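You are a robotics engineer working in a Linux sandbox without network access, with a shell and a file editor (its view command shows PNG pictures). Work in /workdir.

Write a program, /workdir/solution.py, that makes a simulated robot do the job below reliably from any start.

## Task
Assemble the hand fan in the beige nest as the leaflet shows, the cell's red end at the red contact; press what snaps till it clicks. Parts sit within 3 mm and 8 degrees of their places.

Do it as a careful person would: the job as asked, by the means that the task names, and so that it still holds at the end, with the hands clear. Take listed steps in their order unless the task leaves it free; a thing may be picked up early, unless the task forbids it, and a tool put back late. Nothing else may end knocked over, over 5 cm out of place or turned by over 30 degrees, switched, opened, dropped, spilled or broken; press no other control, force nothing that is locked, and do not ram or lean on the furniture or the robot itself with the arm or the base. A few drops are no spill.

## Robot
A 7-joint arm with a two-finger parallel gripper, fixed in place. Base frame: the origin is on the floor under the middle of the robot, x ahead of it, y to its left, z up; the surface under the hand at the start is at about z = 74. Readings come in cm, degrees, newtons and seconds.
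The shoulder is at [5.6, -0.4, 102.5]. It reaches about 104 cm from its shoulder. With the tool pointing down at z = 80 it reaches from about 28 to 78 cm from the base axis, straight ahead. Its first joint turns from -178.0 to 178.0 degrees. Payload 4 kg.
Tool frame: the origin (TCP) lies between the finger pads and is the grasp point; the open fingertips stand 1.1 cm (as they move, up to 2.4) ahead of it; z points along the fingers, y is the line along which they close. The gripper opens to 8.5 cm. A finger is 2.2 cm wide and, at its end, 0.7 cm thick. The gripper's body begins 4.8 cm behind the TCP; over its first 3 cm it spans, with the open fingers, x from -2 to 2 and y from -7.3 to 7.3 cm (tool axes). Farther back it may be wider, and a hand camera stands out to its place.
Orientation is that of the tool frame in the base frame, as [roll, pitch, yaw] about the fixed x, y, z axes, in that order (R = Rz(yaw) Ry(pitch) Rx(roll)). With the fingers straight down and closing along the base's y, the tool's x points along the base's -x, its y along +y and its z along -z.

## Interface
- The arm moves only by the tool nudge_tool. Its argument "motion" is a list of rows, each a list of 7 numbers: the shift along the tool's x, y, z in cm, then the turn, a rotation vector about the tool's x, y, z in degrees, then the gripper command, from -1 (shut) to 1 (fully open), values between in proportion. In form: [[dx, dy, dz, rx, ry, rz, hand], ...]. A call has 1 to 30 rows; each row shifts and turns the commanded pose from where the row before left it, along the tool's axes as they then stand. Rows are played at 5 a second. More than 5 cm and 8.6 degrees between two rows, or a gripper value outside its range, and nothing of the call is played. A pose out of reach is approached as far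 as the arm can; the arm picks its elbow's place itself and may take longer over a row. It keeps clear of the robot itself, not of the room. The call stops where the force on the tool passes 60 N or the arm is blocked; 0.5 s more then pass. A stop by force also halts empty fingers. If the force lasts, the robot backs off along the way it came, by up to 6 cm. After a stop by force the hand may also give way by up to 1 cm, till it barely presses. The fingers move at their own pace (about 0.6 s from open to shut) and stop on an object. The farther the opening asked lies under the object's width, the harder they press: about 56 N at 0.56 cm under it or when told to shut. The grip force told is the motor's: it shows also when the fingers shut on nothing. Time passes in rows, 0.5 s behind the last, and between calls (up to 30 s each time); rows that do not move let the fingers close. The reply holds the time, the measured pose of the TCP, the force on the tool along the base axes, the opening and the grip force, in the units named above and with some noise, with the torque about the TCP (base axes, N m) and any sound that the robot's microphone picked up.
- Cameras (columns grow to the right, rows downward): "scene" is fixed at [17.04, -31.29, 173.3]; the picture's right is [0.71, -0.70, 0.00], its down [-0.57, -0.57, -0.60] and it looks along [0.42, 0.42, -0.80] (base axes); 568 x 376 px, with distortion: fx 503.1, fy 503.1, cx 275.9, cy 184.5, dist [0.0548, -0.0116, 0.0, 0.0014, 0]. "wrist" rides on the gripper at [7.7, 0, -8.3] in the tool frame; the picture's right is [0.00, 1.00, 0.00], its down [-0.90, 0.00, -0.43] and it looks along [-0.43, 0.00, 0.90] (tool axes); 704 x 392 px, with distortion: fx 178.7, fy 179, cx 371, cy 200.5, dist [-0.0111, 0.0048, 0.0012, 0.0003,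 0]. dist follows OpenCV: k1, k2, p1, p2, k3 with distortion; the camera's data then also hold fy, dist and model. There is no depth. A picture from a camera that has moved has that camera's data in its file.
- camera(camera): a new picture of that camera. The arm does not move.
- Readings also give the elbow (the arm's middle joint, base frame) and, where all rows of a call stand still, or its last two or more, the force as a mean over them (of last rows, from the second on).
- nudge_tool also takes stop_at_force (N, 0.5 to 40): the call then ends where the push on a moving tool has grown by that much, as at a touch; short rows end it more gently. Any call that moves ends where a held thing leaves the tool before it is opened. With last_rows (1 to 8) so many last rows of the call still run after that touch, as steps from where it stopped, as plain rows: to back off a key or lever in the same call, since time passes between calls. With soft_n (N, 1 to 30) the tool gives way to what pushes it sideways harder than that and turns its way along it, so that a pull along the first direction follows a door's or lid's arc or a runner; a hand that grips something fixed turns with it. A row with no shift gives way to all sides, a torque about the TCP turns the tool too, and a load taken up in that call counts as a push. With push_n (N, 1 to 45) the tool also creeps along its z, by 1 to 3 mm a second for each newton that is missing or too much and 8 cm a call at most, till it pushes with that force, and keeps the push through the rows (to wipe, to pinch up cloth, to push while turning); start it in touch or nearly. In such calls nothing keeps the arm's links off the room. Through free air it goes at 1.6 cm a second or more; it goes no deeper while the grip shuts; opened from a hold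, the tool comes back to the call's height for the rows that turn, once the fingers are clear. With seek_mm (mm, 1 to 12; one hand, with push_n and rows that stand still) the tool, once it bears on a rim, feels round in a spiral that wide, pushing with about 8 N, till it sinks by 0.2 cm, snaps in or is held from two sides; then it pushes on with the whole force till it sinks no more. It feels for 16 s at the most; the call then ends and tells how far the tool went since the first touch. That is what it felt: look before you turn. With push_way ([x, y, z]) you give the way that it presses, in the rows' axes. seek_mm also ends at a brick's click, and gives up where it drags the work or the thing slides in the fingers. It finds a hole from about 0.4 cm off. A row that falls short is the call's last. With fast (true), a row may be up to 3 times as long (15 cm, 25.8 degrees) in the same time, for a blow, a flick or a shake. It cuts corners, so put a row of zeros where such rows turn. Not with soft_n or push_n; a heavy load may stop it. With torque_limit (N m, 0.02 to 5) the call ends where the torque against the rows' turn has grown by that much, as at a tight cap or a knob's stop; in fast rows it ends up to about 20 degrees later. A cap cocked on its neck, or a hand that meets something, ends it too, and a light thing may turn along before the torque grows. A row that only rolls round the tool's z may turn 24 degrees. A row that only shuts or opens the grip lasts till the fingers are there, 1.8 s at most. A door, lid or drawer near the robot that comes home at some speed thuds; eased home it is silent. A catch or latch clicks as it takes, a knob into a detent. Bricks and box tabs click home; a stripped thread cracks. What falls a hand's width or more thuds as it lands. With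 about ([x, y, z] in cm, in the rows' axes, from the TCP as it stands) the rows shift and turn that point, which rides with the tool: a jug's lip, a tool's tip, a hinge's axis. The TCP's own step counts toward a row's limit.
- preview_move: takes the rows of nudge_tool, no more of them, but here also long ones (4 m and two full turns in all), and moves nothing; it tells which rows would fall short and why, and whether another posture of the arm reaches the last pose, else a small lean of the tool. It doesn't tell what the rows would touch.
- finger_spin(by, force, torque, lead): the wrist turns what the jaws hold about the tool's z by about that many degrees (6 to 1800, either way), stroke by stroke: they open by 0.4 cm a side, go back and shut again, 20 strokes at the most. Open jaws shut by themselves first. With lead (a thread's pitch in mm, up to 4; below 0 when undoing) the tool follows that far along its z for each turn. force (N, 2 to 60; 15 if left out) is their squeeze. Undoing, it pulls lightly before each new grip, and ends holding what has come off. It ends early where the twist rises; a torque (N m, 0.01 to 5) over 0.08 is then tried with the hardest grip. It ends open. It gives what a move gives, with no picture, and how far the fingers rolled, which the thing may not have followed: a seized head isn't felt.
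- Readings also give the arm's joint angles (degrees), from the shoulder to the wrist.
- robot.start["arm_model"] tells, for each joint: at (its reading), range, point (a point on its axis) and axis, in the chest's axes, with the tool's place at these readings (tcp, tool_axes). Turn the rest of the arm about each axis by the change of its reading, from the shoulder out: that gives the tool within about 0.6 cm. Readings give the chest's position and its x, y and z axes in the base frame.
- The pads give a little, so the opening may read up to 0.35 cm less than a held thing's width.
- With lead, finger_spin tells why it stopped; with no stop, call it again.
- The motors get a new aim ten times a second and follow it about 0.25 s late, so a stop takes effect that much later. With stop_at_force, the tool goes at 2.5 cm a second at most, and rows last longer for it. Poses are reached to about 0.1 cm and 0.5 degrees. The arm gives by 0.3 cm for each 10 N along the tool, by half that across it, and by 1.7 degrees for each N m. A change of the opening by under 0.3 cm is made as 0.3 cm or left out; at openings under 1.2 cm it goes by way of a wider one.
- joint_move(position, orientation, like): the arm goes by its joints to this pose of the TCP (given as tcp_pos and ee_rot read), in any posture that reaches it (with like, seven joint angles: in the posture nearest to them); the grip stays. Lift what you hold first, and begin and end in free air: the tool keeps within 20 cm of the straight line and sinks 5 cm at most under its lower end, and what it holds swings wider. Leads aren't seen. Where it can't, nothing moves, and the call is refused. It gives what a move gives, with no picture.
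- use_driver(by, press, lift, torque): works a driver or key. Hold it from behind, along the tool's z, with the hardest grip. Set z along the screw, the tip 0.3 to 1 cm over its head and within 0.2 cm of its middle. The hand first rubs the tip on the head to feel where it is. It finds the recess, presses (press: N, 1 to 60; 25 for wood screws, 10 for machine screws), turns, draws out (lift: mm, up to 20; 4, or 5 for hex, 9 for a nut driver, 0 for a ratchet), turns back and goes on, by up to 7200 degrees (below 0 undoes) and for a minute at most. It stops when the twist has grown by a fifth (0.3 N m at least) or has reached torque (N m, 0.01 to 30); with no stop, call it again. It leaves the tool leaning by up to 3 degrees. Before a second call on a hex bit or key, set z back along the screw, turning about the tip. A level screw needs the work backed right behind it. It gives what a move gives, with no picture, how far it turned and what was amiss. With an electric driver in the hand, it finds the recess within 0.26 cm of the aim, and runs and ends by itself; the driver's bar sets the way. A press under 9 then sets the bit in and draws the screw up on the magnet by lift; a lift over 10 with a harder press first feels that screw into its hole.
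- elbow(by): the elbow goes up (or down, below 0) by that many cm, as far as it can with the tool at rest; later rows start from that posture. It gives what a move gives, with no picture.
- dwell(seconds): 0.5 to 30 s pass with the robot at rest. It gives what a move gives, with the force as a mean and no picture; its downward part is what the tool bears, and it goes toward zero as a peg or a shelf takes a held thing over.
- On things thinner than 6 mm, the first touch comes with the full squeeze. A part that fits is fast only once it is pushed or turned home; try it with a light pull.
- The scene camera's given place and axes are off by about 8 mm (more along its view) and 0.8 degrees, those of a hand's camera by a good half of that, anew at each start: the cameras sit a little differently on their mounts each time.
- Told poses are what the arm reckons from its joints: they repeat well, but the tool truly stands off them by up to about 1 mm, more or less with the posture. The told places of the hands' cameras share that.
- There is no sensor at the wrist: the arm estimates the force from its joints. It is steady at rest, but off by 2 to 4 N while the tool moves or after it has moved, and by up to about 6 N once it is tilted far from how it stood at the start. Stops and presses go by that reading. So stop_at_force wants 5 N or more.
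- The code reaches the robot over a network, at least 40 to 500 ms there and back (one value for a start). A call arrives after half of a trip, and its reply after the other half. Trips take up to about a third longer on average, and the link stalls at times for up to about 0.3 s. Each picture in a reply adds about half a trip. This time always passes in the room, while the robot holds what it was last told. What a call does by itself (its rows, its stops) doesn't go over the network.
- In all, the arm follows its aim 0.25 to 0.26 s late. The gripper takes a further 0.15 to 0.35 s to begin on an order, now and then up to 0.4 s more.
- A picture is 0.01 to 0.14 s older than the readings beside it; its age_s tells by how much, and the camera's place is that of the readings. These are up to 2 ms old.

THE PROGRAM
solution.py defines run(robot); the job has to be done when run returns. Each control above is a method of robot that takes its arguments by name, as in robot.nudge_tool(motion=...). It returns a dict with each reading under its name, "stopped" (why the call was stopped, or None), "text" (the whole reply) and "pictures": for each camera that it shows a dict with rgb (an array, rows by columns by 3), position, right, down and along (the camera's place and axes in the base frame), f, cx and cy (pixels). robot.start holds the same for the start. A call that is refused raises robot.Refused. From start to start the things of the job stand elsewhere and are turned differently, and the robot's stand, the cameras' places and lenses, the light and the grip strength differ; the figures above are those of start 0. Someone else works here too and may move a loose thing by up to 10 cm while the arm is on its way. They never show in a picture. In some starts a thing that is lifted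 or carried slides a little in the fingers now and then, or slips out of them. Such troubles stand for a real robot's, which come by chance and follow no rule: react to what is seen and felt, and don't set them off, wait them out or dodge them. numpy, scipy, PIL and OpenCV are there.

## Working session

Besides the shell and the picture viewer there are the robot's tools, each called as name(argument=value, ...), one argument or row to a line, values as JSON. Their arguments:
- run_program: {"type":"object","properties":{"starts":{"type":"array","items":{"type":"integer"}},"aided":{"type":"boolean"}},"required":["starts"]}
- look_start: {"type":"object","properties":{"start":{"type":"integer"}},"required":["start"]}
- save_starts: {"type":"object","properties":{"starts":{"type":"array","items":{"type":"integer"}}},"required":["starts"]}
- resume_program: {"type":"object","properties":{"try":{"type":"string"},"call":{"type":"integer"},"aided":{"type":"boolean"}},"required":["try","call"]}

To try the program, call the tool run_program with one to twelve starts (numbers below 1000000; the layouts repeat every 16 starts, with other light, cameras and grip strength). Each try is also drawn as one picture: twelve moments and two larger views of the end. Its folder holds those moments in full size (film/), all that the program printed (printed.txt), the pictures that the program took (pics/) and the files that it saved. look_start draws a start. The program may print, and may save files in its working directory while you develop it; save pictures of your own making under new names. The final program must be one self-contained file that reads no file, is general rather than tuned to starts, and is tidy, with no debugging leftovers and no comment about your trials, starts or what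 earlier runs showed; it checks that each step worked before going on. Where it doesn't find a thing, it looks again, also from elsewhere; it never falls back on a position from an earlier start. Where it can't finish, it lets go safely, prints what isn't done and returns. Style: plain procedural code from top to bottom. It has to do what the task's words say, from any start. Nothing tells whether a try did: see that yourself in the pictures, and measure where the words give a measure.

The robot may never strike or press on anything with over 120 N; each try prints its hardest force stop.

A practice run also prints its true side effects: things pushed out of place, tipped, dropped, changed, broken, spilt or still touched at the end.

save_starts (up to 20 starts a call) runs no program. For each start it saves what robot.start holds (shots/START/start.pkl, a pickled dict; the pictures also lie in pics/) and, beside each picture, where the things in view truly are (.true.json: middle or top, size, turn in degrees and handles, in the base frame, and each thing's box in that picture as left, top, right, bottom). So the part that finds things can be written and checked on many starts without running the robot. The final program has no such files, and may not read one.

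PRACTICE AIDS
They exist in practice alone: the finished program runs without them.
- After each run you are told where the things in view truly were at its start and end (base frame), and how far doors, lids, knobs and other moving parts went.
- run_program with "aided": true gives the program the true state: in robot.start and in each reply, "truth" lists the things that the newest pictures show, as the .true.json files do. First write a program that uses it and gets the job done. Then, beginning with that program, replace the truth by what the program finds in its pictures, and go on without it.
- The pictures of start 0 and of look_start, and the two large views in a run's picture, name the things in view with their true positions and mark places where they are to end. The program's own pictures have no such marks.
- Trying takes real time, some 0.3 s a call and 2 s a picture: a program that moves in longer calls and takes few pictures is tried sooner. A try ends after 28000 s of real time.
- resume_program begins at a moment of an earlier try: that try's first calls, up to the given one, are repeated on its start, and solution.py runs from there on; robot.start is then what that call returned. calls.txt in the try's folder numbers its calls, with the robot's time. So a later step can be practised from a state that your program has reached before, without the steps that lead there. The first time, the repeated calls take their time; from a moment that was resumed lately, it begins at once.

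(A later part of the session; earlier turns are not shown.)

```bash
cd /workdir && cat src/a_geom.py src/b_parts.py | head -330; wc -l src/*.py
```

```text
"""Assemble the hand fan in its nest, step by step as the leaflet shows.

Every part is found with the hand camera: colour gives the rough place, an edge
model of the part gives the exact pose. Lengths are in cm, angles in degrees.
"""
import cv2
import numpy as np
from scipy.optimize import least_squares
from scipy.spatial.transform import Rotation

TABLE = 74.0
SHOULDER = np.array([5.6, 0.0, 102.5])
UP = np.array([0.0, 0.0, 1.0])

PLATE = 1.17
SCREWS = np.array([(x, y, 1.3) for x in (-12.68, 12.68) for y in (-5.59, 5.59)])
NEST_BLOCKS = [(-12.6, 0, 1.0, 1.8), (12.6, 0, 1.0, 1.8), (-6.95, -5.58, 1.8, 1.0), (-6.95, 5.58, 1.8, 1.0),
               (10.4, -2.58, 1.8, 1.0), (10.4, 2.58, 1.8, 1.0)]

# Colours against the table's: red over green, blue over green and brightness (logarithms), then their spreads.
COLOURS = {"table": (0.02, -0.01, -0.1, 0.04, 0.04, 0.25), "beige": (0.27, -0.33, 0.4, 0.06, 0.12, 0.25),
           "lilac": (0.31, 0.02, 0.3, 0.06, 0.07, 0.35), "steel": (0.24, -0.22, 0.4, 0.05, 0.05, 0.25),
           "brass": (0.35, -0.55, 0.2, 0.06, 0.15, 0.35), "white": (0.23, -0.21, 0.5, 0.04, 0.04, 0.18),
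           "black": (0.18, -0.19, -0.6, 0.06, 0.07, 0.22), "board": (-0.15, -0.39, -0.35, 0.15, 0.09, 0.25),
           "slot": (0.2, -0.18, -0.3, 0.05, 0.06, 0.22), "red": (1.07, -0.25, -0.15, 0.18, 0.1, 0.3),
           "hole": (0.15, 0.03, -0.9, 0.12, 0.12, 0.3), "green": (-0.28, -0.88, 0, 0.1, 0.12, 0.3),
           "orange": (0.64, -0.63, 0.1, 0.1, 0.15, 0.33), "underside": (-0.7, -0.75, -0.5, 0.2, 0.15, 0.3),
           "paper": (0.23, -0.25, 0.3, 0.05, 0.06, 0.25), "metal": (0.2, -0.2, 0.15, 0.06, 0.06, 0.4)}

now = {}  # the robot, its newest readings and what is known of the things


# ---------------------------------------------------------------- poses

def pose(shift=(0, 0, 0), turn=(0, 0, 0)):
    """A 4 x 4 pose from a shift and a rotation vector."""
    matrix = np.eye(4)
    matrix[:3, :3] = Rotation.from_rotvec(np.array(turn, float), degrees=True).as_matrix()
    matrix[:3, 3] = shift
    return matrix


def flat(x, y, z, yaw=0.0):
    return pose((x, y, z), (0, 0, yaw))


def inverse(matrix):
    return np.linalg.inv(matrix)


def apply(matrix, points):
    return np.asarray(points, float) @ matrix[:3, :3].T + matrix[:3, 3]


def standing(place):
    return place[2, 2] > 0.7


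def turn_of(matrix):
    return Rotation.from_matrix(matrix[:3, :3]).as_rotvec(degrees=True)


def heading(vector):
    return np.degrees(np.arctan2(vector[1], vector[0]))


def direction(angle):
    return np.array([np.cos(np.radians(angle)), np.sin(np.radians(angle)), 0.0])


def wrap(angle, period=360):
    return (angle + period / 2) % period - period / 2


def norm(vector):
    return np.linalg.norm(vector, axis=-1)


def unit(vector):
    return vector / np.maximum(norm(vector), 1e-9)[..., None]


# ---------------------------------------------------------------- edge models

def circle(radius, x=0.0, y=0.0):
    angles = np.linspace(0, 2 * np.pi, 48 if radius > 3 else 24, endpoint=False)
    return np.c_[x + radius * np.cos(angles), y + radius * np.sin(angles)]


def rectangle(length, width, x=0.0, y=0.0, corner=0.0):
    points = []
    for quarter, (i, j) in enumerate(((1, 1), (-1, 1), (-1, -1), (1, -1))):
        middle = np.array([x + i * (length / 2 - corner), y + j * (width / 2 - corner)])
        for angle in ((0, 30, 60, 90) if corner else (0,)):
            points.append(middle + corner * direction(90 * quarter + angle)[:2])
    return np.array(points)


def line(start, end, spacing=0.15):
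    start, end = np.array(start, float), np.array(end, float)
    count = max(1, int(round(norm(end - start) / spacing + 0.013)))
    points = start + np.outer((np.arange(count) + 0.5) / count, end - start)
    return [("edge", np.c_[points, np.tile(unit(end - start), (count, 1))])]


def loop(outline, z, spacing=0.15):
    items = []
    for start, end in zip(outline, np.roll(outline, -1, axis=0)):
        items += line((*start, z), (*end, z), spacing)
    return items


def solid(outline, bottom, top):
    """A convex upright body that hides what lies behind it, as rows of planes."""
    along = unit(np.roll(outline, -1, axis=0) - outline)
    normals = np.c_[along[:, 1], -along[:, 0], np.zeros(len(outline))]
    sides = np.c_[normals, np.sum(normals[:, :2] * outline, axis=1)]
    return [("solid", np.vstack([sides, [0, 0, 1, top], [0, 0, -1, -bottom]]))]


def block(outline, bottom, top, foot=True):
    items = solid(outline, bottom, top) + loop(outline, top)
    for corner in outline:
        items += line((*corner, bottom), (*corner, top))
    return items + (loop(outline, bottom) if foot else [])


def cylinder(radius, bottom, top, x=0.0, y=0.0, foot=True):
    outline = circle(radius, x, y)
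    items = solid(outline, bottom, top) + loop(outline, top) + [("flank", (x, y, radius, bottom, top))]
    return items + (loop(outline, bottom) if foot else [])


def wall(outline, thickness, bottom, top):
    """A thin upright wall just inside an outline."""
    items = []
    for start, end in zip(outline, np.roll(outline, -1, axis=0)):
        inward = thickness * np.array([start[1] - end[1], end[0] - start[0]]) / norm(end - start)
        items += solid(np.array([start, end, end + inward, start + inward]), bottom, top)
    return items


def model(items):
    return {"edges": np.vstack([data for kind, data in items if kind == "edge"]),
            "flanks": [(np.eye(4), *data) for kind, data in items if kind == "flank"],
            "solids": [data for kind, data in items if kind == "solid"],
            "spots": np.array([data for kind, data in items if kind == "spot"]).reshape(-1, 7)}


def joined(pieces):
    """One model from several, each at its place."""
    whole = {"edges": np.zeros((0, 6)), "flanks": [], "solids": [], "spots": np.zeros((0, 7))}
    for shape, place in pieces:
        for kind in ("edges", "spots"):
            rows = shape[kind]
            whole[kind] = np.vstack([whole[kind], np.c_[apply(place, rows[:, :3]), rows[:, 3:6] @ place[:3, :3].T, rows[:, 6:]]])
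        whole["flanks"] += [(place @ flank[0], *flank[1:]) for flank in shape["flanks"]]
        for planes in shape["solids"]:
            normals = planes[:, :3] @ place[:3, :3].T
            whole["solids"].append(np.c_[normals, planes[:, 3] + normals @ place[:3, 3]])
    return whole


def hidden(solids, eye, points):
    """Which points one of the solids hides from the eye."""
    covered = np.zeros(len(points), bool)
    for planes in solids:
        room = planes[:, 3] - 0.012 - planes[:, :3] @ eye
        pace = (points - eye) @ planes[:, :3].T
        with np.errstate(divide="ignore", invalid="ignore"):
            reach = room / pace
        enter = np.where(pace < 0, reach, 0).max(axis=1)
        leave = np.where(pace >= 0, reach, 1).min(axis=1)
        covered |= enter < np.minimum(leave, 1)
    return covered


def outline_of(shape, eye):
    """All edge samples of a model, with the flanks of its cylinders as the eye sees them."""
    edges = [shape["edges"]]
    for place, x, y, radius, bottom, top in shape["flanks"]:
        towards = apply(inverse(place), eye)[:2] - (x, y)
        if norm(towards) > 1.5 * radius:
            spread = np.degrees(np.arccos(radius / norm(towards)))
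            for side in (-1, 1):
                foot = (x, y, 0) + radius * direction(heading(towards) + side * spread)
                edges.append(line(apply(place, foot + bottom * UP), apply(place, foot + top * UP), 0.1)[0][1])
    return np.vstack(edges)


# ---------------------------------------------------------------- the parts
# A part's origin is the middle of its foot. The housing's lies under the middle of its ring,
# with x towards the tail.

def paint(colour, z, *points, turn=(0, 0, 0)):
    """Places on a face where a colour is to be seen; the face looks up unless it is turned."""
    face = pose(turn=turn)
    return [("spot", (*apply(face, (x, y, z)), *face[:3, 2], list(COLOURS).index(colour))) for x, y in points]


def paint_round(colour, radius, *heights):
    return [("spot", (*(radius * direction(angle) + z * UP), *direction(angle), list(COLOURS).index(colour)))
            for z in heights for angle in range(0, 360, 30)]


def paint_sides(colour, half, turn, *points):
    """Places, each along and up, on two opposite upright faces."""
    return [("spot", (*(half * direction(angle) + along * direction(angle + 90) + z * UP), *direction(angle), list(COLOURS).index(colour)))
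            for angle in (turn, turn + 180) for along, z in points]


def paint_foot(colour, *points):
    return paint(colour, 0, *points, turn=(180, 0, 0))


def ring(radius, count, x=0.0):
    return [(x, 0) + radius * direction(angle)[:2] for angle in np.arange(count) * 360 / count]


def mesh(xs, ys):
    return [(x, y) for x in xs for y in ys]


def leaflet_model():
    """The leaning card on its stand; the origin is the middle of its lower edge, x points away from the reader."""
    slope = np.array([0.5, 0, 0.866])
    planes = np.array([(-0.866, 0, 0.5, 0), (1, 0, 0, 23), (0, 1, 0, 21), (0, -1, 0, 21), (0, 0, 1, 27), (0, 0, -1, 0)])
    items = [("solid", planes)] + line((0, -21, 0.2), (0, 21, 0.2), 1)
    for y in (-21, 21):
        items += line((0, y, 0.2), (0, y, 0.2) + 15 * slope, 1)
    items += paint("paper", 0, *mesh((0.7,), (0, -20, -15, -10, -5, 5, 10, 15, 20)), *mesh((3, 6), (-20.5, 20.5)), turn=(0, -60, 0))
    return model(items + paint("table", 0, *mesh((-0.8,), range(-20, 21, 8))) + paint("table", 0, *mesh((0.3,), (-22, 22))) * 3)


def plate_items():
    return solid(rectangle(27.7, 13.5), 0, PLATE) + loop(rectangle(27.7, 13.5), PLATE, 0.5)


def nest_model():
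    items = plate_items()
    for x, y, length, width in NEST_BLOCKS:
        items += block(rectangle(length, width, x, y), PLATE, PLATE + 0.8)
    return model(items + paint("beige", PLATE, (0, 0), *mesh((-13, -7, 7, 13), (-4, 4)), *mesh((-11, -3, 3, 11), (-6, 6))))


def housing_model():
    handle = rectangle(14.6, 3.99, 11.67, corner=0.6)
    items = wall(circle(5)[::2], 0.2, 0, 2.6) + loop(circle(5), 2.63, 0.3) + [("flank", (0, 0, 5, 0, 2.6))]
    items += loop(circle(1.51), 0.82) + loop(circle(1.23), 0.82)
    items += solid(rectangle(0.44, 4, 4.82), 0, 2.6) + line((5.04, -2, 2.63), (5.04, 2, 2.63))
    items += wall(rectangle(14.6, 3.99, 11.67), 0.2, 0, 0.95) + loop(handle[np.r_[0:5, 11:16]], 1.02, 0.2)
    for x, y in mesh((10.4, 15.5), (-1.7, 1.7)):
        items += solid(rectangle(0.9, 0.2, x, y), 0, 1.5)
    items += paint("lilac", 0.8, (0, 0), *mesh((7, 10, 13, 16, 18.4), (-1.4, 1.4))) + paint("lilac", 2.63, *ring(4.8, 10))
    return model(items)


def motor_model():
    items = solid(circle(1.15), 0, 1.4) + loop(circle(1.16), 1.45) + loop(circle(0.4), 1.57)
    items += [("flank", (0, 0, 1.19, 0, 1.4))] + loop(circle(1.18), 0) + paint_round("metal", 1.2, 0.3, 1.1) + paint_foot("metal", *ring(0.8, 6))
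    items += solid(circle(0.14), 1.4, 2.3) + loop(circle(0.14)[::6], 2.3)
    return model(items + paint("steel", 1.45, *ring(0.95, 10)) + paint("brass", 1.58, *ring(0.28, 4)))


def rotor_model():
    blade = np.array([(0.26, 1.26, 0.98), (0.26, 2.05, 0.97), (0.14, 2.55, 0.97), (-0.1, 3.06, 0.97),
                      (-0.6, 3.61, 0.99), (0.03, 3.99, 0.88), (0.84, 4.05, 0.74), (1.86, 3.69, 0.58),
                      (2.55, 3.1, 0.43), (2.79, 2.27, 0.31), (1.8, 1.07, 0.33)])
    items = solid(circle(1.19), 0, 1.7) + loop(circle(1.19), 1.72) + [("flank", (0, 0, 1.19, 1.1, 1.7))]
    items += paint("white", 1.72, (0, 0))
    for angle in range(0, 360, 72):
        turned = flat(0, 0, 0, angle)
        for start, end in zip(apply(turned, blade), apply(turned, blade[1:])):
            items += line(start, end, 0.25)
        items += paint("white", 0.7, (1.1, 2), (0.2, 3.5), (2.2, 2.5), turn=(0, 0, angle))
    return model(items)


def board_model():
    items = block(rectangle(3.24, 2.9), 0, 0.15, foot=False)[1:] + solid(rectangle(3, 2.66), 0.1, 0.15)
    items += paint("board", 0.16, *mesh((-0.3, -1.3, 0.8, 1.35), (-1.2,)), *mesh((-0.6, 0.6), (1.2,)), (0, -0.7))
    items += paint_foot("underside", *mesh((-1.2, 0, 1.2), (-1, 0, 1)))
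    for x, colour in ((-0.853, "steel"), (0.853, "black")):
        items += block(rectangle(1.1, 1.1, x), 0.15, 0.93) + cylinder(0.165, 0.93, 1.78, x, foot=False)
        items += loop(circle(0.22, np.sign(x) * 1.16, 1.058)[::2], 0.15)
        items += paint(colour, 0.94, *mesh((x - 0.33, x + 0.33), (-0.33, 0.33)))
    return model(items)


def port_model():
    items = block(rectangle(1.02, 1.62), 0, 1.41) + block(rectangle(0.26, 0.8), 1.41, 2.02, foot=False)
    items += paint_sides("steel", 0.52, 0, *mesh((-0.5, 0.5), (0.35, 1.05))) + paint_sides("steel", 0.14, 0, (0, 1.75))
    items += paint_sides("steel", 0.82, 90, (0, 0.35), (0, 1.05)) + paint_foot("steel", *ring(0.25, 4))
    return model(items + paint("steel", 1.42, *mesh((-0.27, 0.27), (-0.56, 0.56))) + paint("slot", 2.03, (0, -0.15), (0, 0.15)))


def contact_model(colour):
    items = block(rectangle(0.71, 2.4), 0, 1.91)
    for y in (-0.395, 0.395):
        items += line((-0.355, y, 1.91), (0.355, y, 1.91))
        items += line((-0.355, y, 0.4), (-0.355, y, 1.91)) + line((0.355, y, 0.4), (0.355, y, 1.91))
    items += line((-0.355, -0.395, 0.4), (-0.355, 0.395, 0.4)) + line((0.355, -0.395, 0.4), (0.355, 0.395, 0.4))
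    items += paint_sides("steel", 0.36, 0, (0, 0.7), (0, 1.2), (0, 1.7)) + paint_sides(colour, 0.36, 0, (0, 0.17), *mesh((-0.8, 0.8), (0.4, 1.5)))
    items += paint_sides(colour, 1.21, 90, (0, 0.5), (0, 1.4)) + paint_foot(colour, (0, -0.8), (0, 0), (0, 0.8))
    items += paint("steel", 1.92, *ring(0.1, 2)) + paint(colour, 1.92, *mesh((-0.08, 0.08), (-0.92, -0.7, 0.7, 0.92)))
    return model(items)


def cover_model():
    outline = rectangle(13.9, 4, corner=0.6)
    items = solid(outline, 0, 1.6) + loop(rectangle(13.78, 3.93, corner=0.6), 1.64, 0.2) + loop(outline, 0.02, 0.3)
    items += loop(circle(0.8, -5.73), 1.73) + loop(circle(0.7, -4.03), 1.73) + loop(rectangle(0.37, 0.91, 5.957), 1.73)
    items += paint("lilac", 1.73, *mesh((0, -6.2, -3, 3, 6.2), (-1.4, 1.4)), (4, 0), (5, 0))
    return model(items + paint("hole", 1.73, *ring(0.3, 2, -5.73), *ring(0.3, 2, -4.03)))


def grille_model():
    items = solid(circle(5)[::2], 0, 1.15) + loop(circle(5), 1.22, 0.3) + loop(circle(5), 0.02, 0.4)
    items += [("flank", (0, 0, 5, 0, 1.2))] + cylinder(1.2, 1.35, 2.14, foot=False)
    return model(items + paint("lilac", 2.15, (0, 0), *ring(0.8, 4)) + paint("lilac", 1.22, *ring(4.8, 16)))


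def cap_model():
    items = solid(circle(1.65), 0, 1.08) + loop(circle(1.58), 1.13) + loop(circle(1.65), 0.02) + loop(circle(1.34), 0)
    items += paint_round("brass", 1.66, 0.55) + paint_foot("brass", (0, 0), *ring(1.5, 10))
    return model(items + [("flank", (0, 0, 1.65, 0, 1.05))] + paint("brass", 1.14, (0, 0), *ring(1.25, 10)))


def cell_model():
    """The origin is the middle of its underside; the red end points along -x."""
  190 src/a_geom.py
  191 src/b_parts.py
  102 src/c_vision.py
  127 src/d_arm.py
  196 src/e_find.py
  165 src/ee_fallen.py
  257 src/f_plan.py
   96 src/g_work.py
  309 src/h_handle.py
  192 src/i_fit.py
 1825 total
```

```bash
cd /workdir && sed -n 140,191p src/b_parts.py; cat src/h_handle.py
```

```text
    """The origin is the middle of its underside; the red end points along -x."""
    items = cylinder(0.9, -3.15, 3.15) + loop(circle(0.9), -1.92)
    items += paint_round("green", 0.9, 0, -1.4, 1.4, 2.7) + paint_round("red", 0.9, -2.3, -2.8)
    return joined([(model(items), lying(0.9, 0))])


def knob_model(colour, radius, length, bevel):
    items = solid(circle(radius - 0.07), 0, length) + loop(circle(radius - 0.01), 0) + loop(circle(radius - bevel), length)
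    items += [("flank", (0, 0, radius, 0, length - 0.1))] + paint_round(colour, radius, length / 2, 0.3, length - 0.3)
    return model(items + paint(colour, length, (0, 0), *ring(radius - 0.3, 6)) + paint_foot(colour, *ring(radius - 0.15, 6)))


def lying(radius, middle):
    return pose((0, 0, radius), (0, 90, 0)) @ pose((0, 0, -middle))


UPRIGHT = np.eye(4)
HOUSING_IN_NEST = pose((-6.95, 0, PLATE))
HOUSING_BODIES = [model(loop(circle(5.05), 3.0)), model(loop(rectangle(14.6, 4, 11.7), 1.4))]
LEAFLET = {"shape": leaflet_model(), "rests": [(UPRIGHT, 360)]}
NEST_PLATE = model(plate_items())
NEST = {"shape": nest_model(), "rests": [(UPRIGHT, 360)]}


def part(shape, period, seat, grips, drop, press=None, snaps=False, rests=(), hold_off=0.0):
    """period: the turn after which it looks the same, 0 if it is round. seat: its place in the housing.
    grips: (turn of the hand, x of the grip, width, height of the fingertips); the first is the one to fit it with.
    drop: how far above its seat it is clear of everything. press: (x, height, opening) for the fingertips to
    press it home. rests: other ways that it can lie. hold_off: how far above its seat the fingers must let it go."""
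    return {"shape": shape, "period": period, "seat": pose(seat), "grips": grips, "drop": drop, "press": press,
            "snaps": snaps, "rests": [(UPRIGHT, period), *rests], "hold off": hold_off}


CONTACT_GRIPS = [(0, 0, 2.4, 1.25), (90, 0, 0.71, 0.7)]

PARTS = {  # in the leaflet's order
    "housing": part(housing_model(), 360, (0, 0, 0), [(0, 6.3, 4.0, 0.25)], 1.4),
    "motor": part(motor_model(), 0, (0, 0, 0.21), [(0, 0, 2.4, 0.85)], 0.7, (0, 1.45, 1.3), True),
    "rotor": part(rotor_model(), 72, (0, 0, 1.71), [(0, 0, 2.4, 1.18)], 1.0, (0, 1.72, 0), True),
    "board": part(board_model(), 360, (7.14, 0, 0.72), [(0, 0, 1.2, 0.55), (90, 0, 2.8, 0.35)], 0.8, (0, 0.98, 0.85), hold_off=0.3),
    "port": part(port_model(), 180, (17.95, 0, 0.32), [(0, 0, 1.62, 0.9), (90, 0, 1.02, 0.5)], 1.3, (0, 2.08, 0), hold_off=0.45),
    "black contact": part(contact_model("black"), 180, (16.78, 0, 0.31), CONTACT_GRIPS, 1.0, (-0.6, 1.9, 0), hold_off=0.25),
    "red contact": part(contact_model("red"), 180, (9.4, 0, 0.31), CONTACT_GRIPS, 1.0, (0.6, 1.9, 0), hold_off=0.25),
    "cell": part(cell_model(), 360, (13.09, 0, 0.41), [(0, 0, 1.8, 0.7)], 1.9, (0, 1.78, 0), hold_off=0.3),
    "cover": part(cover_model(), 360, (12.02, 0, 1.0), [(0, 0.6, 4.0, 0.6)], 1.6, (0.6, 1.7, 0), True),
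    "key": part(knob_model("orange", 0.59, 1.55, 0.03), 0, (7.99, 0, 1.7), [(0, 0, 1.2, 1.1)], 1.1, (0, 1.58, 0), True, [(lying(0.59, 0.78), 180)]),
    "knob": part(knob_model("white", 0.7, 1.92, 0.05), 0, (6.29, 0, 1.7), [(0, 0, 1.4, 1.25)], 1.6, (0, 1.97, 0), True, [(lying(0.7, 0.96), 180)]),
    "grille": part(grille_model(), 0, (0, 0, 2.6), [(0, 0, 2.6, 1.52)], 0.5, (0, 2.14, 0), True),
    "cap": part(cap_model(), 0, (0, 0, 3.81), [(0, 0, 3.3, 0.4)], 1.0, (0, 1.13, 0), True),
}


# ---------------------------------------------------------------- taking and laying down

def slack_for(name, rest, shift, turn):
    return shift, shift, 0, 0, 0, turn if PARTS[name]["period"] or rest is None or not standing(rest) else 0


def remember(name, place, rest, exact=False):
    """Put a part on the map; it has no rest if it lies askew."""
    now["things"][name] = {"place": place, "rest": rest, "quality": 0.6, "fresh": False, "exact": exact,
                           "bulk": bulk(PARTS[name]["shape"], place), "middle": middle_of(name, place)}


def forget(name):
    if name in now["things"]:
        now["last seen"][name] = now["things"].pop(name)["middle"]


def free(tool, opening, name=None, room=0.5):
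    return reachable(tool) and reachable(raised(tool, 6)) and clearance(tool, opening, obstacles(but=name)) > room


def retreat(height=3.0):
    for _ in range(3):
        if move(raised(now["tool"], height)):
            return


def views_round(point, far):
    """Pictures of a place from three sides."""
    now["opening"], pictures = 8.5, []
    for leans, aside, across in ((range(10, 61, 5), 0.15, 0.45), ((35, 45, 55, -15, -8, 60), 0.25, 0), (range(10, 61, 5), 0.15, -0.45)):
        views = [camera_over(point, bearing(point), lean, far + more, aside, across) for more in (0, 5) for lean in leans]
        for view in views:
            if reachable(view) and clearance(view, 8.5, obstacles()) > 1:
                travel(view)
                pictures.append(without_the_known(snap()))
                break
    return pictures


def look_near(name, point):
    """Look for a part, however it may lie, round a point; gives the surest finding."""
    shape, findings, wide = PARTS[name]["shape"], [(0, None, None)], views_round(point, 23)
    for rough in search(name, wide, point, 15)[:4] if wide else []:
        if findings[-1][0] > 0.6 or rating(shape, rough, wide, surroundings()["solids"])[0] < 0.2:
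            break
        close = views_round(middle_of(name, rough), 17 + size_of(shape) / 8)
        findings += [settled(name, place, close) for place in search(name, close, middle_of(name, rough), 3)[:1]] if close else []
        log("look near", name, findings[-1][0], findings[-1][2] is None, describe(name, findings[-1][1]))
    return max(findings, key=lambda finding: finding[0])


def look_for(name):
    """Look for a part where it was last, then all over the table; tells whether it was found."""
    last = now["last seen"].get(name)
    best = (0, None, None) if last is None else look_near(name, np.r_[last[:2], TABLE + 1])
    sure = min(0.5 + 0.03 * len(now["missed"]), 0.6)
    if best[0] < sure:
        now["opening"] = 8.5
        for station in sorted(STATIONS + MORE_STATIONS, key=lambda station: abs(station[0] - bearing(now["tool"][:3, 3]))):
            travel(station_pose(*station))
            update(snap())
            log("look for", name, now["things"].get(name, {}).get("quality"))
            seen = now["things"].get(name)
            if seen and seen["quality"] > 0.4:
                if best[0] < 0.25 or norm(seen["middle"] - middle_of(name, best[1])) > 3:
                    return True
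                sure = 0.25
                break
    points = [now["nest"][:3, 3] + (x, y, 1) for x, y in mesh((-14, 10), (0, -22, 22, -42, 42))]
    for point in sorted(points, key=lambda point: 0 if last is None else norm(point - last)):
        if best[0] < sure:
            now["things"].pop(name, None)
            best = max(best, look_near(name, point), key=lambda finding: finding[0])
    if best[0] > 0.25:
        remember(name, *best[1:], exact=True)
    return name in now["things"]


def hover_pose(name, thing, grasp):
    """Above a grasp, and drawn back so that the camera looks straight down on a small part."""
    hover = raised(grasp["tool"], 6)
    offset = (thing["middle"] - (hover @ now["mount"])[:3, 3]) * (1, 1, 0)
    small = np.ptp(PARTS[name]["shape"]["edges"][:, 0]) < 7
    for share in ((1, 0.6, 0.3) if small else (0.3,)):
        tool = pose(share * offset) @ hover
        if reachable(tool) and clearance(tool, grasp["opening"], obstacles()) > 1:
            return tool
    return grasp["tool"] @ pose((-1, 0, -7))


def locate(name):
    """Hover over a part; if a fresh picture shows it where it was thought to be, gives the planned grasp."""
    thing = now["things"][name]
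    grasp = plan_grasp(name, thing)
    if thing.pop("exact", False):
        return grasp
    if grasp:
        now["opening"] = grasp["opening"]
        travel(hover_pose(name, thing, grasp))
        update(snap(), 20)
    seen = now["things"].get(name)
    log("seen", name, seen and (seen["fresh"], round(seen["quality"], 2), seen["middle"], seen["middle"] - thing["middle"]), truth(name, 0))
    if not (grasp and seen and seen["fresh"]):
        now["things"][name] = thing
        forget(name)
    elif norm(seen["middle"] - thing["middle"]) < 1.5:
        return plan_grasp(name, seen)
    return None


def comes_free(thing, before):
    """Lift a gripped part that lies at the housing a little; if the housing comes along, put both down again."""
    if min((distance(planes, thing["middle"]) for planes in now["built"]), default=9) > 2.5:
        return True
    start = now["tool"]
    move(raised(start, 1.2))
    shares = [fit(assembly(), now["housing"], [picture], (0.03, 0.03, 0, 0, 0, 0), (1.2,))[1] for picture in (before, snap())]
    log("!! comes free", *shares)
    if shares[1] < 0.7 * shares[0]:
        play(route([start], 0.3), stop_at_force=8)
    return shares[1] >= 0.7 * shares[0]


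def take(name, grasp):
    """Close the fingers on a part and measure how it sits in them; tells whether they have it."""
    shape, thing = PARTS[name]["shape"], now["things"][name]
    now["opening"], now["clicked"] = grasp["opening"], False
    if travel(grasp["tool"] @ pose((0, 0, -3))):
        play(route([grasp["tool"]], 1), stop_at_force=8)
    miss = norm(now["tool"][:3, 3] - grasp["tool"][:3, 3])
    log("take", grasp.get("final"), grasp.get("room"), *yaw_and_lean(grasp["tool"]), "miss", miss)
    if miss < 0.3:
        set_opening(max(0, grasp["width"] - 0.55))
        picture = snap()
        place, share = fit(shape, thing["place"], [picture], slack_for(name, thing["rest"], 0.15, 3))
        log("gripped", now["width"], now["reply"]["grip_force"], share, ((inverse(picture["tool"]) @ place)[:3, 3] - (inverse(picture["tool"]) @ thing["place"])[:3, 3])[:2], (inverse(picture["tool"]) @ place)[:3, 3], turn_of(inverse(thing["place"]) @ place).round(1))
        askew = thing["rest"] is None
        if -0.3 < now["width"] - grasp["width"] < 0.17 and (comes_free(thing, picture) if askew else share > 0.25):
            now["missed"] = []
            now["held"] = {"name": name, "pose": inverse(picture["tool"]) @ (thing["place"] if askew else place),
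                           "width": now["width"], "rest": grasp.get("rest", thing["rest"])}
            del now["things"][name]
            return True
        set_opening(grasp["opening"])
    now["missed"].append(grasp["tool"])
    if len(now["missed"]) % 2 == 0:
        forget(name)
    retreat()
    return False


def end_view(place, length, end):
    """The tool's pose from which the camera looks at one end of a lying rod."""
    yaw = heading(end * place[:3, 2])
    tool = hand((0, 0, 0), yaw, -20 * direction(yaw)[:2])
    return pose(apply(place, (0, 0, length / 2)) + 2.6 * UP - 1.0 * direction(yaw) - apply(tool, (0, 0, 1.4))) @ tool


def righting_grasp(place, length, end=1):
    """The tool's pose that takes a lying part by its top, leaning so far that it can stand the part up."""
    yaw = heading(-end * place[:3, 2])
    tool = hand((0, 0, 0), yaw, 60 * direction(yaw)[:2])
    corner = apply(place, (0, 0, length / 2 + end * (length / 2 - 0.25)))
    corner[2] = TABLE + 0.15
    return pose(corner - apply(tool, (-1.1, 0, tip_length(1.3)))) @ tool


def can_right(name, place):
    length, width = PARTS[name]["shape"]["edges"][:, 2].max(), PARTS[name]["grips"][0][2]
    return all(free(righting_grasp(place, length, end), width + 1.2, name) and free(end_view(place, length, end), 4, name)
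               for end in (1, -1))


def workable(name, place, rest):
    """Whether the next step is possible with a part that lies so."""
    if min(abs(rest[2, 2] - plain[2, 2]) for plain, _ in PARTS[name]["rests"]) > 0.1:
        rescue = plan_rescue(name, place)
        return bool(rescue) and rescue["left"] < 5
    if not standing(rest):
        return can_right(name, place)
    grip = PARTS[name]["grips"][0]
    yaws = [bearing(place[:3, 3])] if PARTS[name]["period"] in (0, 72) else heading(place[:3, 0]) + np.array([0, 180])
    return any(free(grasp_pose(place, grip, yaw), grip[2] + 3, name) for yaw in yaws)


def clear_of_all(name, place, room):
    points = apply(place, PARTS[name]["shape"]["edges"][::3, :3])
    return min(distance(planes[:-1], points).min() for planes in obstacles(but=name)) > room


def free_spot(name, rest):
    """The nearest place on the table where the held part can be laid so and then worked with."""
    held, here = now["held"]["pose"], now["tool"][:3, 3]
    middle = middle_of(name, rest) * (1, 1, 0)
    spots = [np.r_[(SHOULDER + radius * direction(angle))[:2], TABLE] for radius in range(38, 64, 3) for angle in range(-56, 57, 4)]
    spots = [spot for spot in spots if 36 < spot[0] and distance(now["table"], spot) < -12]
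    spots = [spot for spot in spots if min(distance(planes[:-1], spot) for planes in obstacles()) > 4]
    turns = [turn for turn in (0, 30, -30, 60, -60, 90, -90, 120, -120) if not wrist_flipped() or turn * now["reply"]["joint angles"][4] > 0]
    for choosy in (True, False):
        for spot in sorted(spots, key=lambda spot: norm(spot - here)):
            ahead = bearing(spot) - yaw_and_lean(rest @ inverse(held))[0]
            for turn in turns:
                place = flat(*spot, ahead + turn) @ pose(-middle) @ rest
                if clear_of_all(name, place, 2.5) and free(place @ inverse(held), now["width"] + 1.2, room=0.5 * choosy):
                    if not choosy or workable(name, place, rest):
                        return place
    return flat(*spots[0], bearing(spots[0]) - yaw_and_lean(rest @ inverse(held))[0]) @ pose(-middle) @ rest


def let_go(gap):
    now["held"] = None
    set_opening(now["width"] + gap)
    retreat()


def lay(name, rest):
    """Put the held part down on a free spot, lying that way."""
    for _ in range(3):
        place = free_spot(name, rest)
        tool = place @ inverse(now["held"]["pose"])
        log("lay at", place[:3, 3], *yaw_and_lean(tool))
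        arrived = travel(raised(tool, 3.5))
        if now["held"]:
            update(snap(), 12)
        if not now["held"] or (arrived and clear_of_all(name, place, 1.5)):
            break
    for force in (5, 7):
        if now["held"] and now["tool"][2, 3] > tool[2, 3] + 0.4:
            play(route([raised(tool, -1)], 0.4), stop_at_force=force)
            log("laid", (now["tool"][:3, 3] - tool[:3, 3]).round(2))
    if now["held"]:
        let_go(1.2)
        remember(name, place, rest)


def bore_darkness(name, picture, place, end):
    """How much darker than all around it the darkest pit in a rod's end is."""
    face = place @ pose((0, 0, PARTS[name]["shape"]["edges"][:, 2].max() * (end > 0)))
    steps = np.linspace(-0.3, 0.3, 13)
    points = np.array(mesh(steps, steps))[:, None] + np.vstack([(0, 0), ring(0.33, 12)])
    light = sample(picture["image"][..., 0], project(picture, apply(face, points @ np.eye(3)[:2])), cv2.INTER_CUBIC) + 5
    return np.max(1 - light[:, 0] / np.percentile(light[:, 1:], 15, axis=1))


def stand_up(name):
    """Find the open end of a lying rod, take the rod by the other one and stand it on the table."""
    thing, shape = now["things"][name], PARTS[name]["shape"]
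    length, width = shape["edges"][:, 2].max(), PARTS[name]["grips"][0][2]
    now["opening"], views = 4, {}
    for end in (1, -1):
        travel(end_view(thing["place"], length, end))
        views[end] = snap()
    place, share = fit(shape, thing["place"], list(views.values()), (0.2, 0.2, 0, 0, 0, 5))
    darkness = {end: bore_darkness(name, views[end], place, end) for end in views}
    log("bore", share, darkness, place[:3, 3] - thing["place"][:3, 3], heading(place[:3, 2]))
    if darkness[1] > darkness[-1]:
        place = place @ pose((0, 0, length), (180, 0, 0))
    thing["place"] = place
    if share > 0.4 and take(name, {"tool": righting_grasp(place, length), "width": width, "opening": width + 1.2}):
        lay(name, UPRIGHT)


def drag(name):
    """Draw a part that the fingers cannot get round a little way into the open."""
    plan = plan_drag(name, now["things"][name]["place"])
    log("!! drag", plan and plan[1])
    if plan:
        tool, shift = plan
        travel(raised(tool, 4))
        set_opening(0)
        play(route([raised(tool, 1), raised(tool, -0.6)], 0.4), stop_at_force=5)
        play(route([pose(shift) @ now["tool"]], 0.3), push_n=5, soft_n=12)
        retreat(10)
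    forget(name)
    update(snap(), 20)


def fetch(name):
    """One step towards holding a part upright, in the grip that it is fitted with; tells whether it is held so."""
    thing = now["things"][name]
    if thing["rest"] is None:
        grasp = plan_rescue(name, thing["place"])
        log("rescue", grasp and {k: round(float(grasp[k]), 2) for k in ("cost", "width", "opening", "left", "room")})
        if not grasp or len(now["missed"]) % 4 == 3:
            now["missed"].append(thing["place"])
            drag(name)
        elif take(name, grasp):
            lay(name, grasp["rest"])
            if name in now["things"] and grasp["left"] < 5:
                remember(name, levelled(name, now["things"][name]["place"]), PARTS[name]["rests"][-1][0])
                return False
        forget(name)
        return False
    grasp = locate(name)
    if not grasp:
        return False
    thing = now["things"][name]
    if grasp["room"] < 0 or len(now["missed"]) > 3:
        thing["rest"] = None
    elif not standing(thing["rest"]) and can_right(name, thing["place"]):
        stand_up(name)
    elif take(name, grasp):
        if grasp["final"]:
            return True
        lay(name, thing["rest"])
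    return False
```

```bash
cd /workdir && cat src/f_plan.py; cat dev/p.sh
```

```text
# ---------------------------------------------------------------- planning

def box_points(low, high, spacing):
    counts = np.ceil(np.subtract(high, low) / spacing).astype(int) + 1
    axes = [np.linspace(*axis) for axis in zip(low, high, counts)]
    return np.stack(np.meshgrid(*axes), axis=-1).reshape(-1, 3)


def hand_points(opening):
    """Points all over the fingertips, and over the rest of the hand with its camera and wrist."""
    half, tip = opening / 2, tip_length(opening)
    pad = np.vstack([box_points((-1.1, half, tip - 1.6), (1.1, half + 0.7, tip), (0.4, 0.18, 0.4)),
                     box_points((-0.7, half + 1.2, tip - 1.6), (0.7, half + 1.2, tip - 0.5), 0.4)])
    finger = np.vstack([box_points((-1.1, half, tip - 3.7), (1.1, half + 1.3, tip - 1.9), 0.8),
                        box_points((-1.4, half, -7.5), (1.4, half + 3.1, tip - 3.9), 1.2),
                        box_points((-2, 0, -9.5), (2, max(6, half + 3.1), -5.5), 1.5)])
    wrist = [(*point, z) for z in range(-8, -36, -3) for point in ring(4 if z > -12 else 5, 12)]
    camera = box_points((4, -3, -11), (9.7, 3, -7.6), 1.5)
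    return np.vstack([pad, pad * (1, -1, 1)]), np.vstack([finger, finger * (1, -1, 1), wrist, camera])


def obstacles(but=None, closely=False):
    """The bodies to keep clear of; what has been fitted counts as a whole, or closely, wall by wall."""
    fixed = now["screens"] + surroundings()["solids"] if closely else now["fixtures"] + now["built"]
    return fixed + [thing["bulk"] for name, thing in now["things"].items() if name != but]


def clearance(tool, opening, bodies):
    """The room between the hand and the things around it; the fingertips need less of it than the rest."""
    tips, rest = (apply(tool, points) for points in hand_points(opening))
    room = rest[:, 2].min() - TABLE - 0.4
    for planes in bodies:
        if distance(planes, tool[:3, 3]) < 30:
            room = min(room, distance(planes, tips).min(), distance(planes, rest).min() - 0.4)
    return room


def reachable(tool):
    """Whether the arm takes this pose with room to spare in its joints."""
    wrist = tool[:3, 3] - 31 * tool[:3, 2] - SHOULDER
    if not 30 < norm(wrist) < 71.3 or norm(wrist[:2]) < 20:
        return False
    sag = np.arccos((31.43 ** 2 + norm(wrist) ** 2 - 42.08 ** 2) / (2 * 31.43 * norm(wrist)))
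    slope = np.arcsin(wrist[2] / norm(wrist)) - sag
    forearm = np.cos(slope) * direction(heading(wrist)) + np.sin(slope) * UP
    twist = wrap(yaw_and_lean(tool)[0] - bearing(tool[:3, 3]))
    return forearm @ tool[:3, 2] > np.cos(np.radians(108)) and abs(twist) < 150


def raised(tool, height):
    return pose(height * UP) @ tool


def top_of_all(start, end, breadth):
    """The height of the tallest thing near the way between two points, the leaflet and the wall apart."""
    points = np.linspace(start, end, 30)
    return max([TABLE + 2.3] + [planes[-1, 3] for planes in obstacles()[len(now["screens"]):] if distance(planes[:-1], points).min() < breadth])


def lowest(tool):
    """The height of the lowest point of the hand and of what it holds."""
    points = list(hand_points(now["width"]))
    if now["held"]:
        points.append(apply(now["held"]["pose"], PARTS[now["held"]["name"]]["shape"]["edges"][:, :3]))
    return apply(tool, np.vstack(points))[:, 2].min()


def wrist_flipped():
    """Whether the wrist has come back from a steep lean bent the other way, which leaves it little room to turn."""
    return now["reply"]["joint angles"][5] < 0 and now["tool"][2, 2] < -0.85


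def contorted():
    """Whether the empty arm is in a posture that it should leave: the wrist flipped, or the shoulder facing backwards."""
    joints = now["reply"]["joint angles"]
    return not now["held"] and (wrist_flipped() or (joints[1] < 0 and abs(joints[2]) > 90))


def unwind():
    """Take the arm to its plain posture. The wrist flips back only with an empty hand that is about in line with the forearm."""
    ahead, side = np.clip(bearing(now["tool"][:3, 3]), -20, 20), np.sign(now["reply"]["joint angles"][6])
    high = hand(np.r_[(SHOULDER + 54 * direction(ahead))[:2], TABLE + 26], ahead - 50 * side, 36 * direction(ahead)[:2])
    eased = raised(now["tool"], 4) @ flat(0, 0, 0, 25 * side * (abs(now["reply"]["joint angles"][6]) > 160))
    back = min(0, now["leaflet"][0, 3] - 14 - eased[0, 3]) if "leaflet" in now else 0
    move(eased, pose((back, 0, 8)) @ eased, high)
    raise_elbow()
    log("!! unwind", now["reply"]["joint angles"], now["tool"][:3, 3])
    if now["tool"][2, 3] > TABLE + 20 and not now["held"]:
        try:
            note(now["robot"].joint_move(position=high[:3, 3].tolist(), like=[float(ahead), 10, 0, 115, 0, 20, float(-50 * side)],
                                         orientation=Rotation.from_matrix(high[:3, :3]).as_euler("xyz", degrees=True).tolist()))
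        except now["robot"].Refused as refusal:
            print("The wrist could not be unwound:", refusal)
    move(hand(high[:3, 3], ahead))
    log("!! unwound", now["reply"]["joint angles"])


def travel(target, again=False):
    """Go to a pose: up, across above everything on the way and round the leaflet, and down."""
    start = now["tool"]
    ends = [start, target]
    if norm(start[:2, 3] - target[:2, 3]) > 12:
        limit = now["leaflet"][0, 3] - 12 if "leaflet" in now else 100
        ends[1:1] = [pose((limit - end[0, 3], 0, 0)) @ end for end in ends if end[0, 3] > limit]
    held = now["held"]
    breadth = 4 + (norm(apply(held["pose"], PARTS[held["name"]]["shape"]["edges"][:, :3])).max() if held else 3)
    level = max(top_of_all(a[:3, 3], b[:3, 3], breadth) for a, b in zip(ends, ends[1:])) + 1.2
    way = [raised(end, max(0, level - lowest(end))) for end in ends]
    arrived = move(*way, target)
    if (contorted() or not arrived) and not now["reply"]["stopped"] and not again:
        unwind()
        return travel(target, again=True)
    if arrived and lowest(target) > TABLE + 2.5:
        raise_elbow()
    return arrived


def likeness_to_misses(tool):
    """How much a grasp is like those that have failed."""
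    return sum(1 / (1 + (norm(turn_of(inverse(old) @ tool)) / 20) ** 2 + norm(old[:3, 3] - tool[:3, 3]) ** 2) for old in now["missed"])


def grasp_pose(frame, grip, yaw, pitch=0.0, roll=0.0, slide=0.0):
    """The tool's pose for a grip. Pitched, it takes the part with the lower corner of its pads."""
    _, x, width, height = grip
    ahead = direction(yaw)
    tool = hand((0, 0, 0), yaw, (pitch * ahead + roll * np.cross(UP, ahead))[:2])
    tip = tip_length(width)
    corners = apply(tool, [(a, b * (width / 2 + 0.7), tip) for a in (-1.1, 1.1) for b in (-1, 1)])
    corner = np.clip(abs(pitch) / 40, 0, 1)
    touch = apply(tool, (-0.8 * corner * np.sign(pitch), 0, tip - 0.3))
    point = apply(frame, (x, 0, 0)) + slide * ahead - touch
    point[2] = frame[2, 3] + max(0.2 + 0.05 * bool(roll), height - 0.2 * corner - (width + 0.7) * np.sin(np.radians(abs(roll)))) - corners[:, 2].min()
    return pose(point) @ tool


def grips_of(name, rest):
    """The grips for a part as it lies, and whether it is round where they take it."""
    if standing(rest):
        return PARTS[name]["grips"], PARTS[name]["period"] in (0, 72)
    return [(0, 0, 2 * rest[2, 3], 0.2)], False


def plan_grasp(name, thing):
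    """The best free way to take a part. It is "final" if the part can be fitted from that grip."""
    frame = thing["place"] @ inverse(thing["rest"])
    grips, is_round = grips_of(name, thing["rest"])
    ahead, choices = bearing(frame[:3, 3]), []
    for number, grip in enumerate(grips):
        for yaw in (ahead + np.arange(-135, 136, 15) if is_round else heading(frame[:3, 0]) + grip[0] + np.array([0, 180])):
            for pitch in (0, 8, -8, 15, -15, 22, -22, 30, 37, 44, 51, 57):
                for roll in (0, 6, -6, 12, -12):
                    for slide in (0, 0.5, -0.5, 0.9, -0.9, 1.3, -1.3):
                        final = not (number or pitch or roll) and abs(slide) < 0.6 and standing(thing["rest"])
                        cost = 30 * (not final) + abs(pitch) + 4 * abs(roll) + 40 * abs(slide) + 0.1 * abs(wrap(yaw - ahead))
                        choices.append((cost, final, grip, yaw, pitch, roll, slide))
    bodies, best = obstacles(but=name), None
    for cost, final, grip, yaw, pitch, roll, slide in sorted(choices, key=lambda choice: choice[0]):
        if best and cost > best["cost"]:
            break
        tool = grasp_pose(frame, grip, yaw, pitch, roll, slide)
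        if abs(slide) < 0.9 + 0.3 * np.ptp(apply(inverse(tool) @ thing["place"], PARTS[name]["shape"]["edges"][:, :3])[:, 0]) and reachable(tool) and reachable(raised(tool, 7)):
            for gap in (1.2, 0.6):
                room = clearance(tool, grip[2] + gap, bodies)
                total = cost + 10 * (gap < 1) + 300 * max(0, 0.3 - room) + 25 * likeness_to_misses(tool)
                if not best or total < best["cost"]:
                    best = {"cost": total, "tool": tool, "width": grip[2], "opening": grip[2] + gap, "final": final, "room": room}
                if room > 0.3:
                    break
    return best


def pinches(points, floors):
    """The ways that the pads can close along y on a part's outline, both given in the tool's axes.

    floors are up directions in which the fingertips have to stay above the part's lowest point.
    Gives the cost, the place of the TCP and the width for each.
    """
    x, y, z = points.T
    for side in x.mean() + np.arange(-4, 4.1, 0.4):
        near, inner = np.abs(x - side) < 1.35, np.abs(x - side) < 0.85
        deepest = min((up @ (side + edge, 0, 0) - (points @ up).min() - 0.15 - 1.5 * abs(up[1])) / -up[2] for up in floors for edge in (-1.1, 1.1))
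        for front in deepest - np.arange(0, 1.7, 0.2):
            between = y[near & (z < front + 0.25)]
            if not len(between) or not 0.6 < np.ptp(between) < 6.5 or abs(between.min() + between.max()) > 0.15:
                continue
            width = np.ptp(between)
            faces = [points[inner & (z < front - 0.1) & (sign * y > width / 2 - 0.1)] for sign in (-1, 1)]
            if all(len(face) > 2 for face in faces):
                depth = min(front - face[:, 2].min() for face in faces)
                spread = min(norm(np.ptp(face, axis=0)) for face in faces)
                cost = width + 4 * abs(side - x.mean()) + 60 * max(0, 0.45 - depth) + 15 * max(0, 0.9 - depth) + 30 * max(0, 1.2 - spread)
                yield cost, (side, 0, front - tip_length(width)), width


def plan_rescue(name, place):
    """The best way to take a part that lies askew, and how to set it down: in its plain way, or as near to that
    as one move goes. A slim part that would topple from there is laid on its side, for a second move."""
    part, choices = PARTS[name], []
    wanted = 0 if standing(part["rests"][-1][0]) else 90
    downs = [hand((0, 0, 0), 0, (lean, 0)) for lean in sorted(range(-38, 61, 2), key=abs)]
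    edges = part["shape"]["edges"][:, :3]
    for spin in range(0, 360, 15 if part["period"] < 180 else 90):
        topples = heading((edges[:, 2].max() / 2, np.abs(edges @ direction(spin)).max()))
        for angle in range(0, 360, 10):
            grip = flat(0, 0, 0, spin) @ pose(turn=(0, angle, 0))
            axes = (place @ grip)[:3, :3]
            if abs(axes[2, 1]) > 0.6 or axes[2, 2] > -0.46 or axes[2, 0] < -0.65:
                continue
            tilts = np.degrees(np.arccos(np.clip([down[2, :3] @ grip[2, :3] for down in downs], -1, 1)))
            on_its_side = wanted or topples < min(40, 2 * tilts.min())
            index = np.argmin(np.round(np.abs(tilts - 90) if on_its_side else tilts))
            down, left = downs[index], abs(tilts[index] - wanted)
            points = apply(inverse(grip), outline_of(part["shape"], -100 * grip[:3, 2])[:, :3])
            rest = down @ inverse(grip)
            rest = pose(-apply(down, points).min(axis=0) * UP - apply(down, points).mean(axis=0) * (1, 1, 0)) @ rest
            cost = 1.5 * left + 20 * (left > 5) + 15 * (2 + axes[2, 2] + down[2, 2]) + 30 * abs(axes[2, 1])
            choices += [(cost + more, place @ grip @ pose(point), width, rest, left) for more, point, width in pinches(points, (axes[2], down[2, :3]))]
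    bodies, best = obstacles(but=name, closely=True), None
    for cost, tool, width, rest, left in sorted(choices, key=lambda choice: choice[0]):
        if best and cost > best["cost"]:
            break
        cost += 40 * likeness_to_misses(tool)
        if (not best or cost < best["cost"]) and reachable(tool) and reachable(raised(tool, 6)) and clearance(tool, width, bodies) > 0:
            for gap in (1.2, 0.7, 0.45):
                room = clearance(tool, width + gap, bodies)
                total = cost + 25 * (1.2 - gap) + 100 * max(0, 0.3 - room)
                if room > 0.03 and (not best or total < best["cost"]):
                    best = {"cost": total, "tool": tool, "width": width, "opening": width + gap, "rest": rest, "left": left, "room": room}
    return best


def plan_drag(name, place):
    """Where the shut fingertips can bear on a hemmed-in part, and the shift that takes it farthest from the walls round it."""
    points = apply(place, PARTS[name]["shape"]["edges"][:, :3])
    tops, bottom = points[points[:, 2] > points[:, 2].max() - 0.2], points[:, 2].min()
    top = tops.mean(axis=0) if norm(tops - tops.mean(axis=0)).min() < 2 else tops[norm(tops - points.mean(axis=0)).argmin()]
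    sides = points[points[:, 2] > bottom + 0.3]
    bodies = obstacles(but=name, closely=True)
    walls = [planes for planes in bodies if planes[planes[:, 2] > 0.99, 3].min(initial=300) > bottom + 0.4]
    shifts = []
    for angle in range(0, 360, 15):
        for length in (1, 2, 3):
            room = min(distance(planes, sides + length * direction(angle)).min() for planes in walls)
            if room < -0.15:
                break
            shifts.append((room, length * direction(angle)))
    tools = [hand((0, 0, 0), bearing(top) + turn, lean * direction(bearing(top))[:2])
             for lean in (0, 15, 30) for turn in sorted(range(-90, 91, 15), key=abs)]
    for _, shift in sorted(shifts, key=lambda entry: -entry[0])[:4]:
        for tool in tools:
            tool = pose(top + 0.3 * unit(shift) - apply(tool, (0, 0, tip_length(0)))) @ tool
            if reachable(tool) and min(clearance(end, 0, bodies) for end in (tool, pose(shift) @ tool)) > 0.05:
                return tool, shift
    return None


#!/bin/bash
# p.sh run part [lines] [skip]
awk -v n="===== $2" 'index($0,"=====")&&p{exit} index($0,n){p=1} p' /workdir/runs/$1/log.txt | grep -v "look for\|heard: snap" | sed -e 's/array//g; s/  */ /g; s/; the commanded pose.*//' | tail -n +${4:-2} | head -${3:-14} | cut -c1-150
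```

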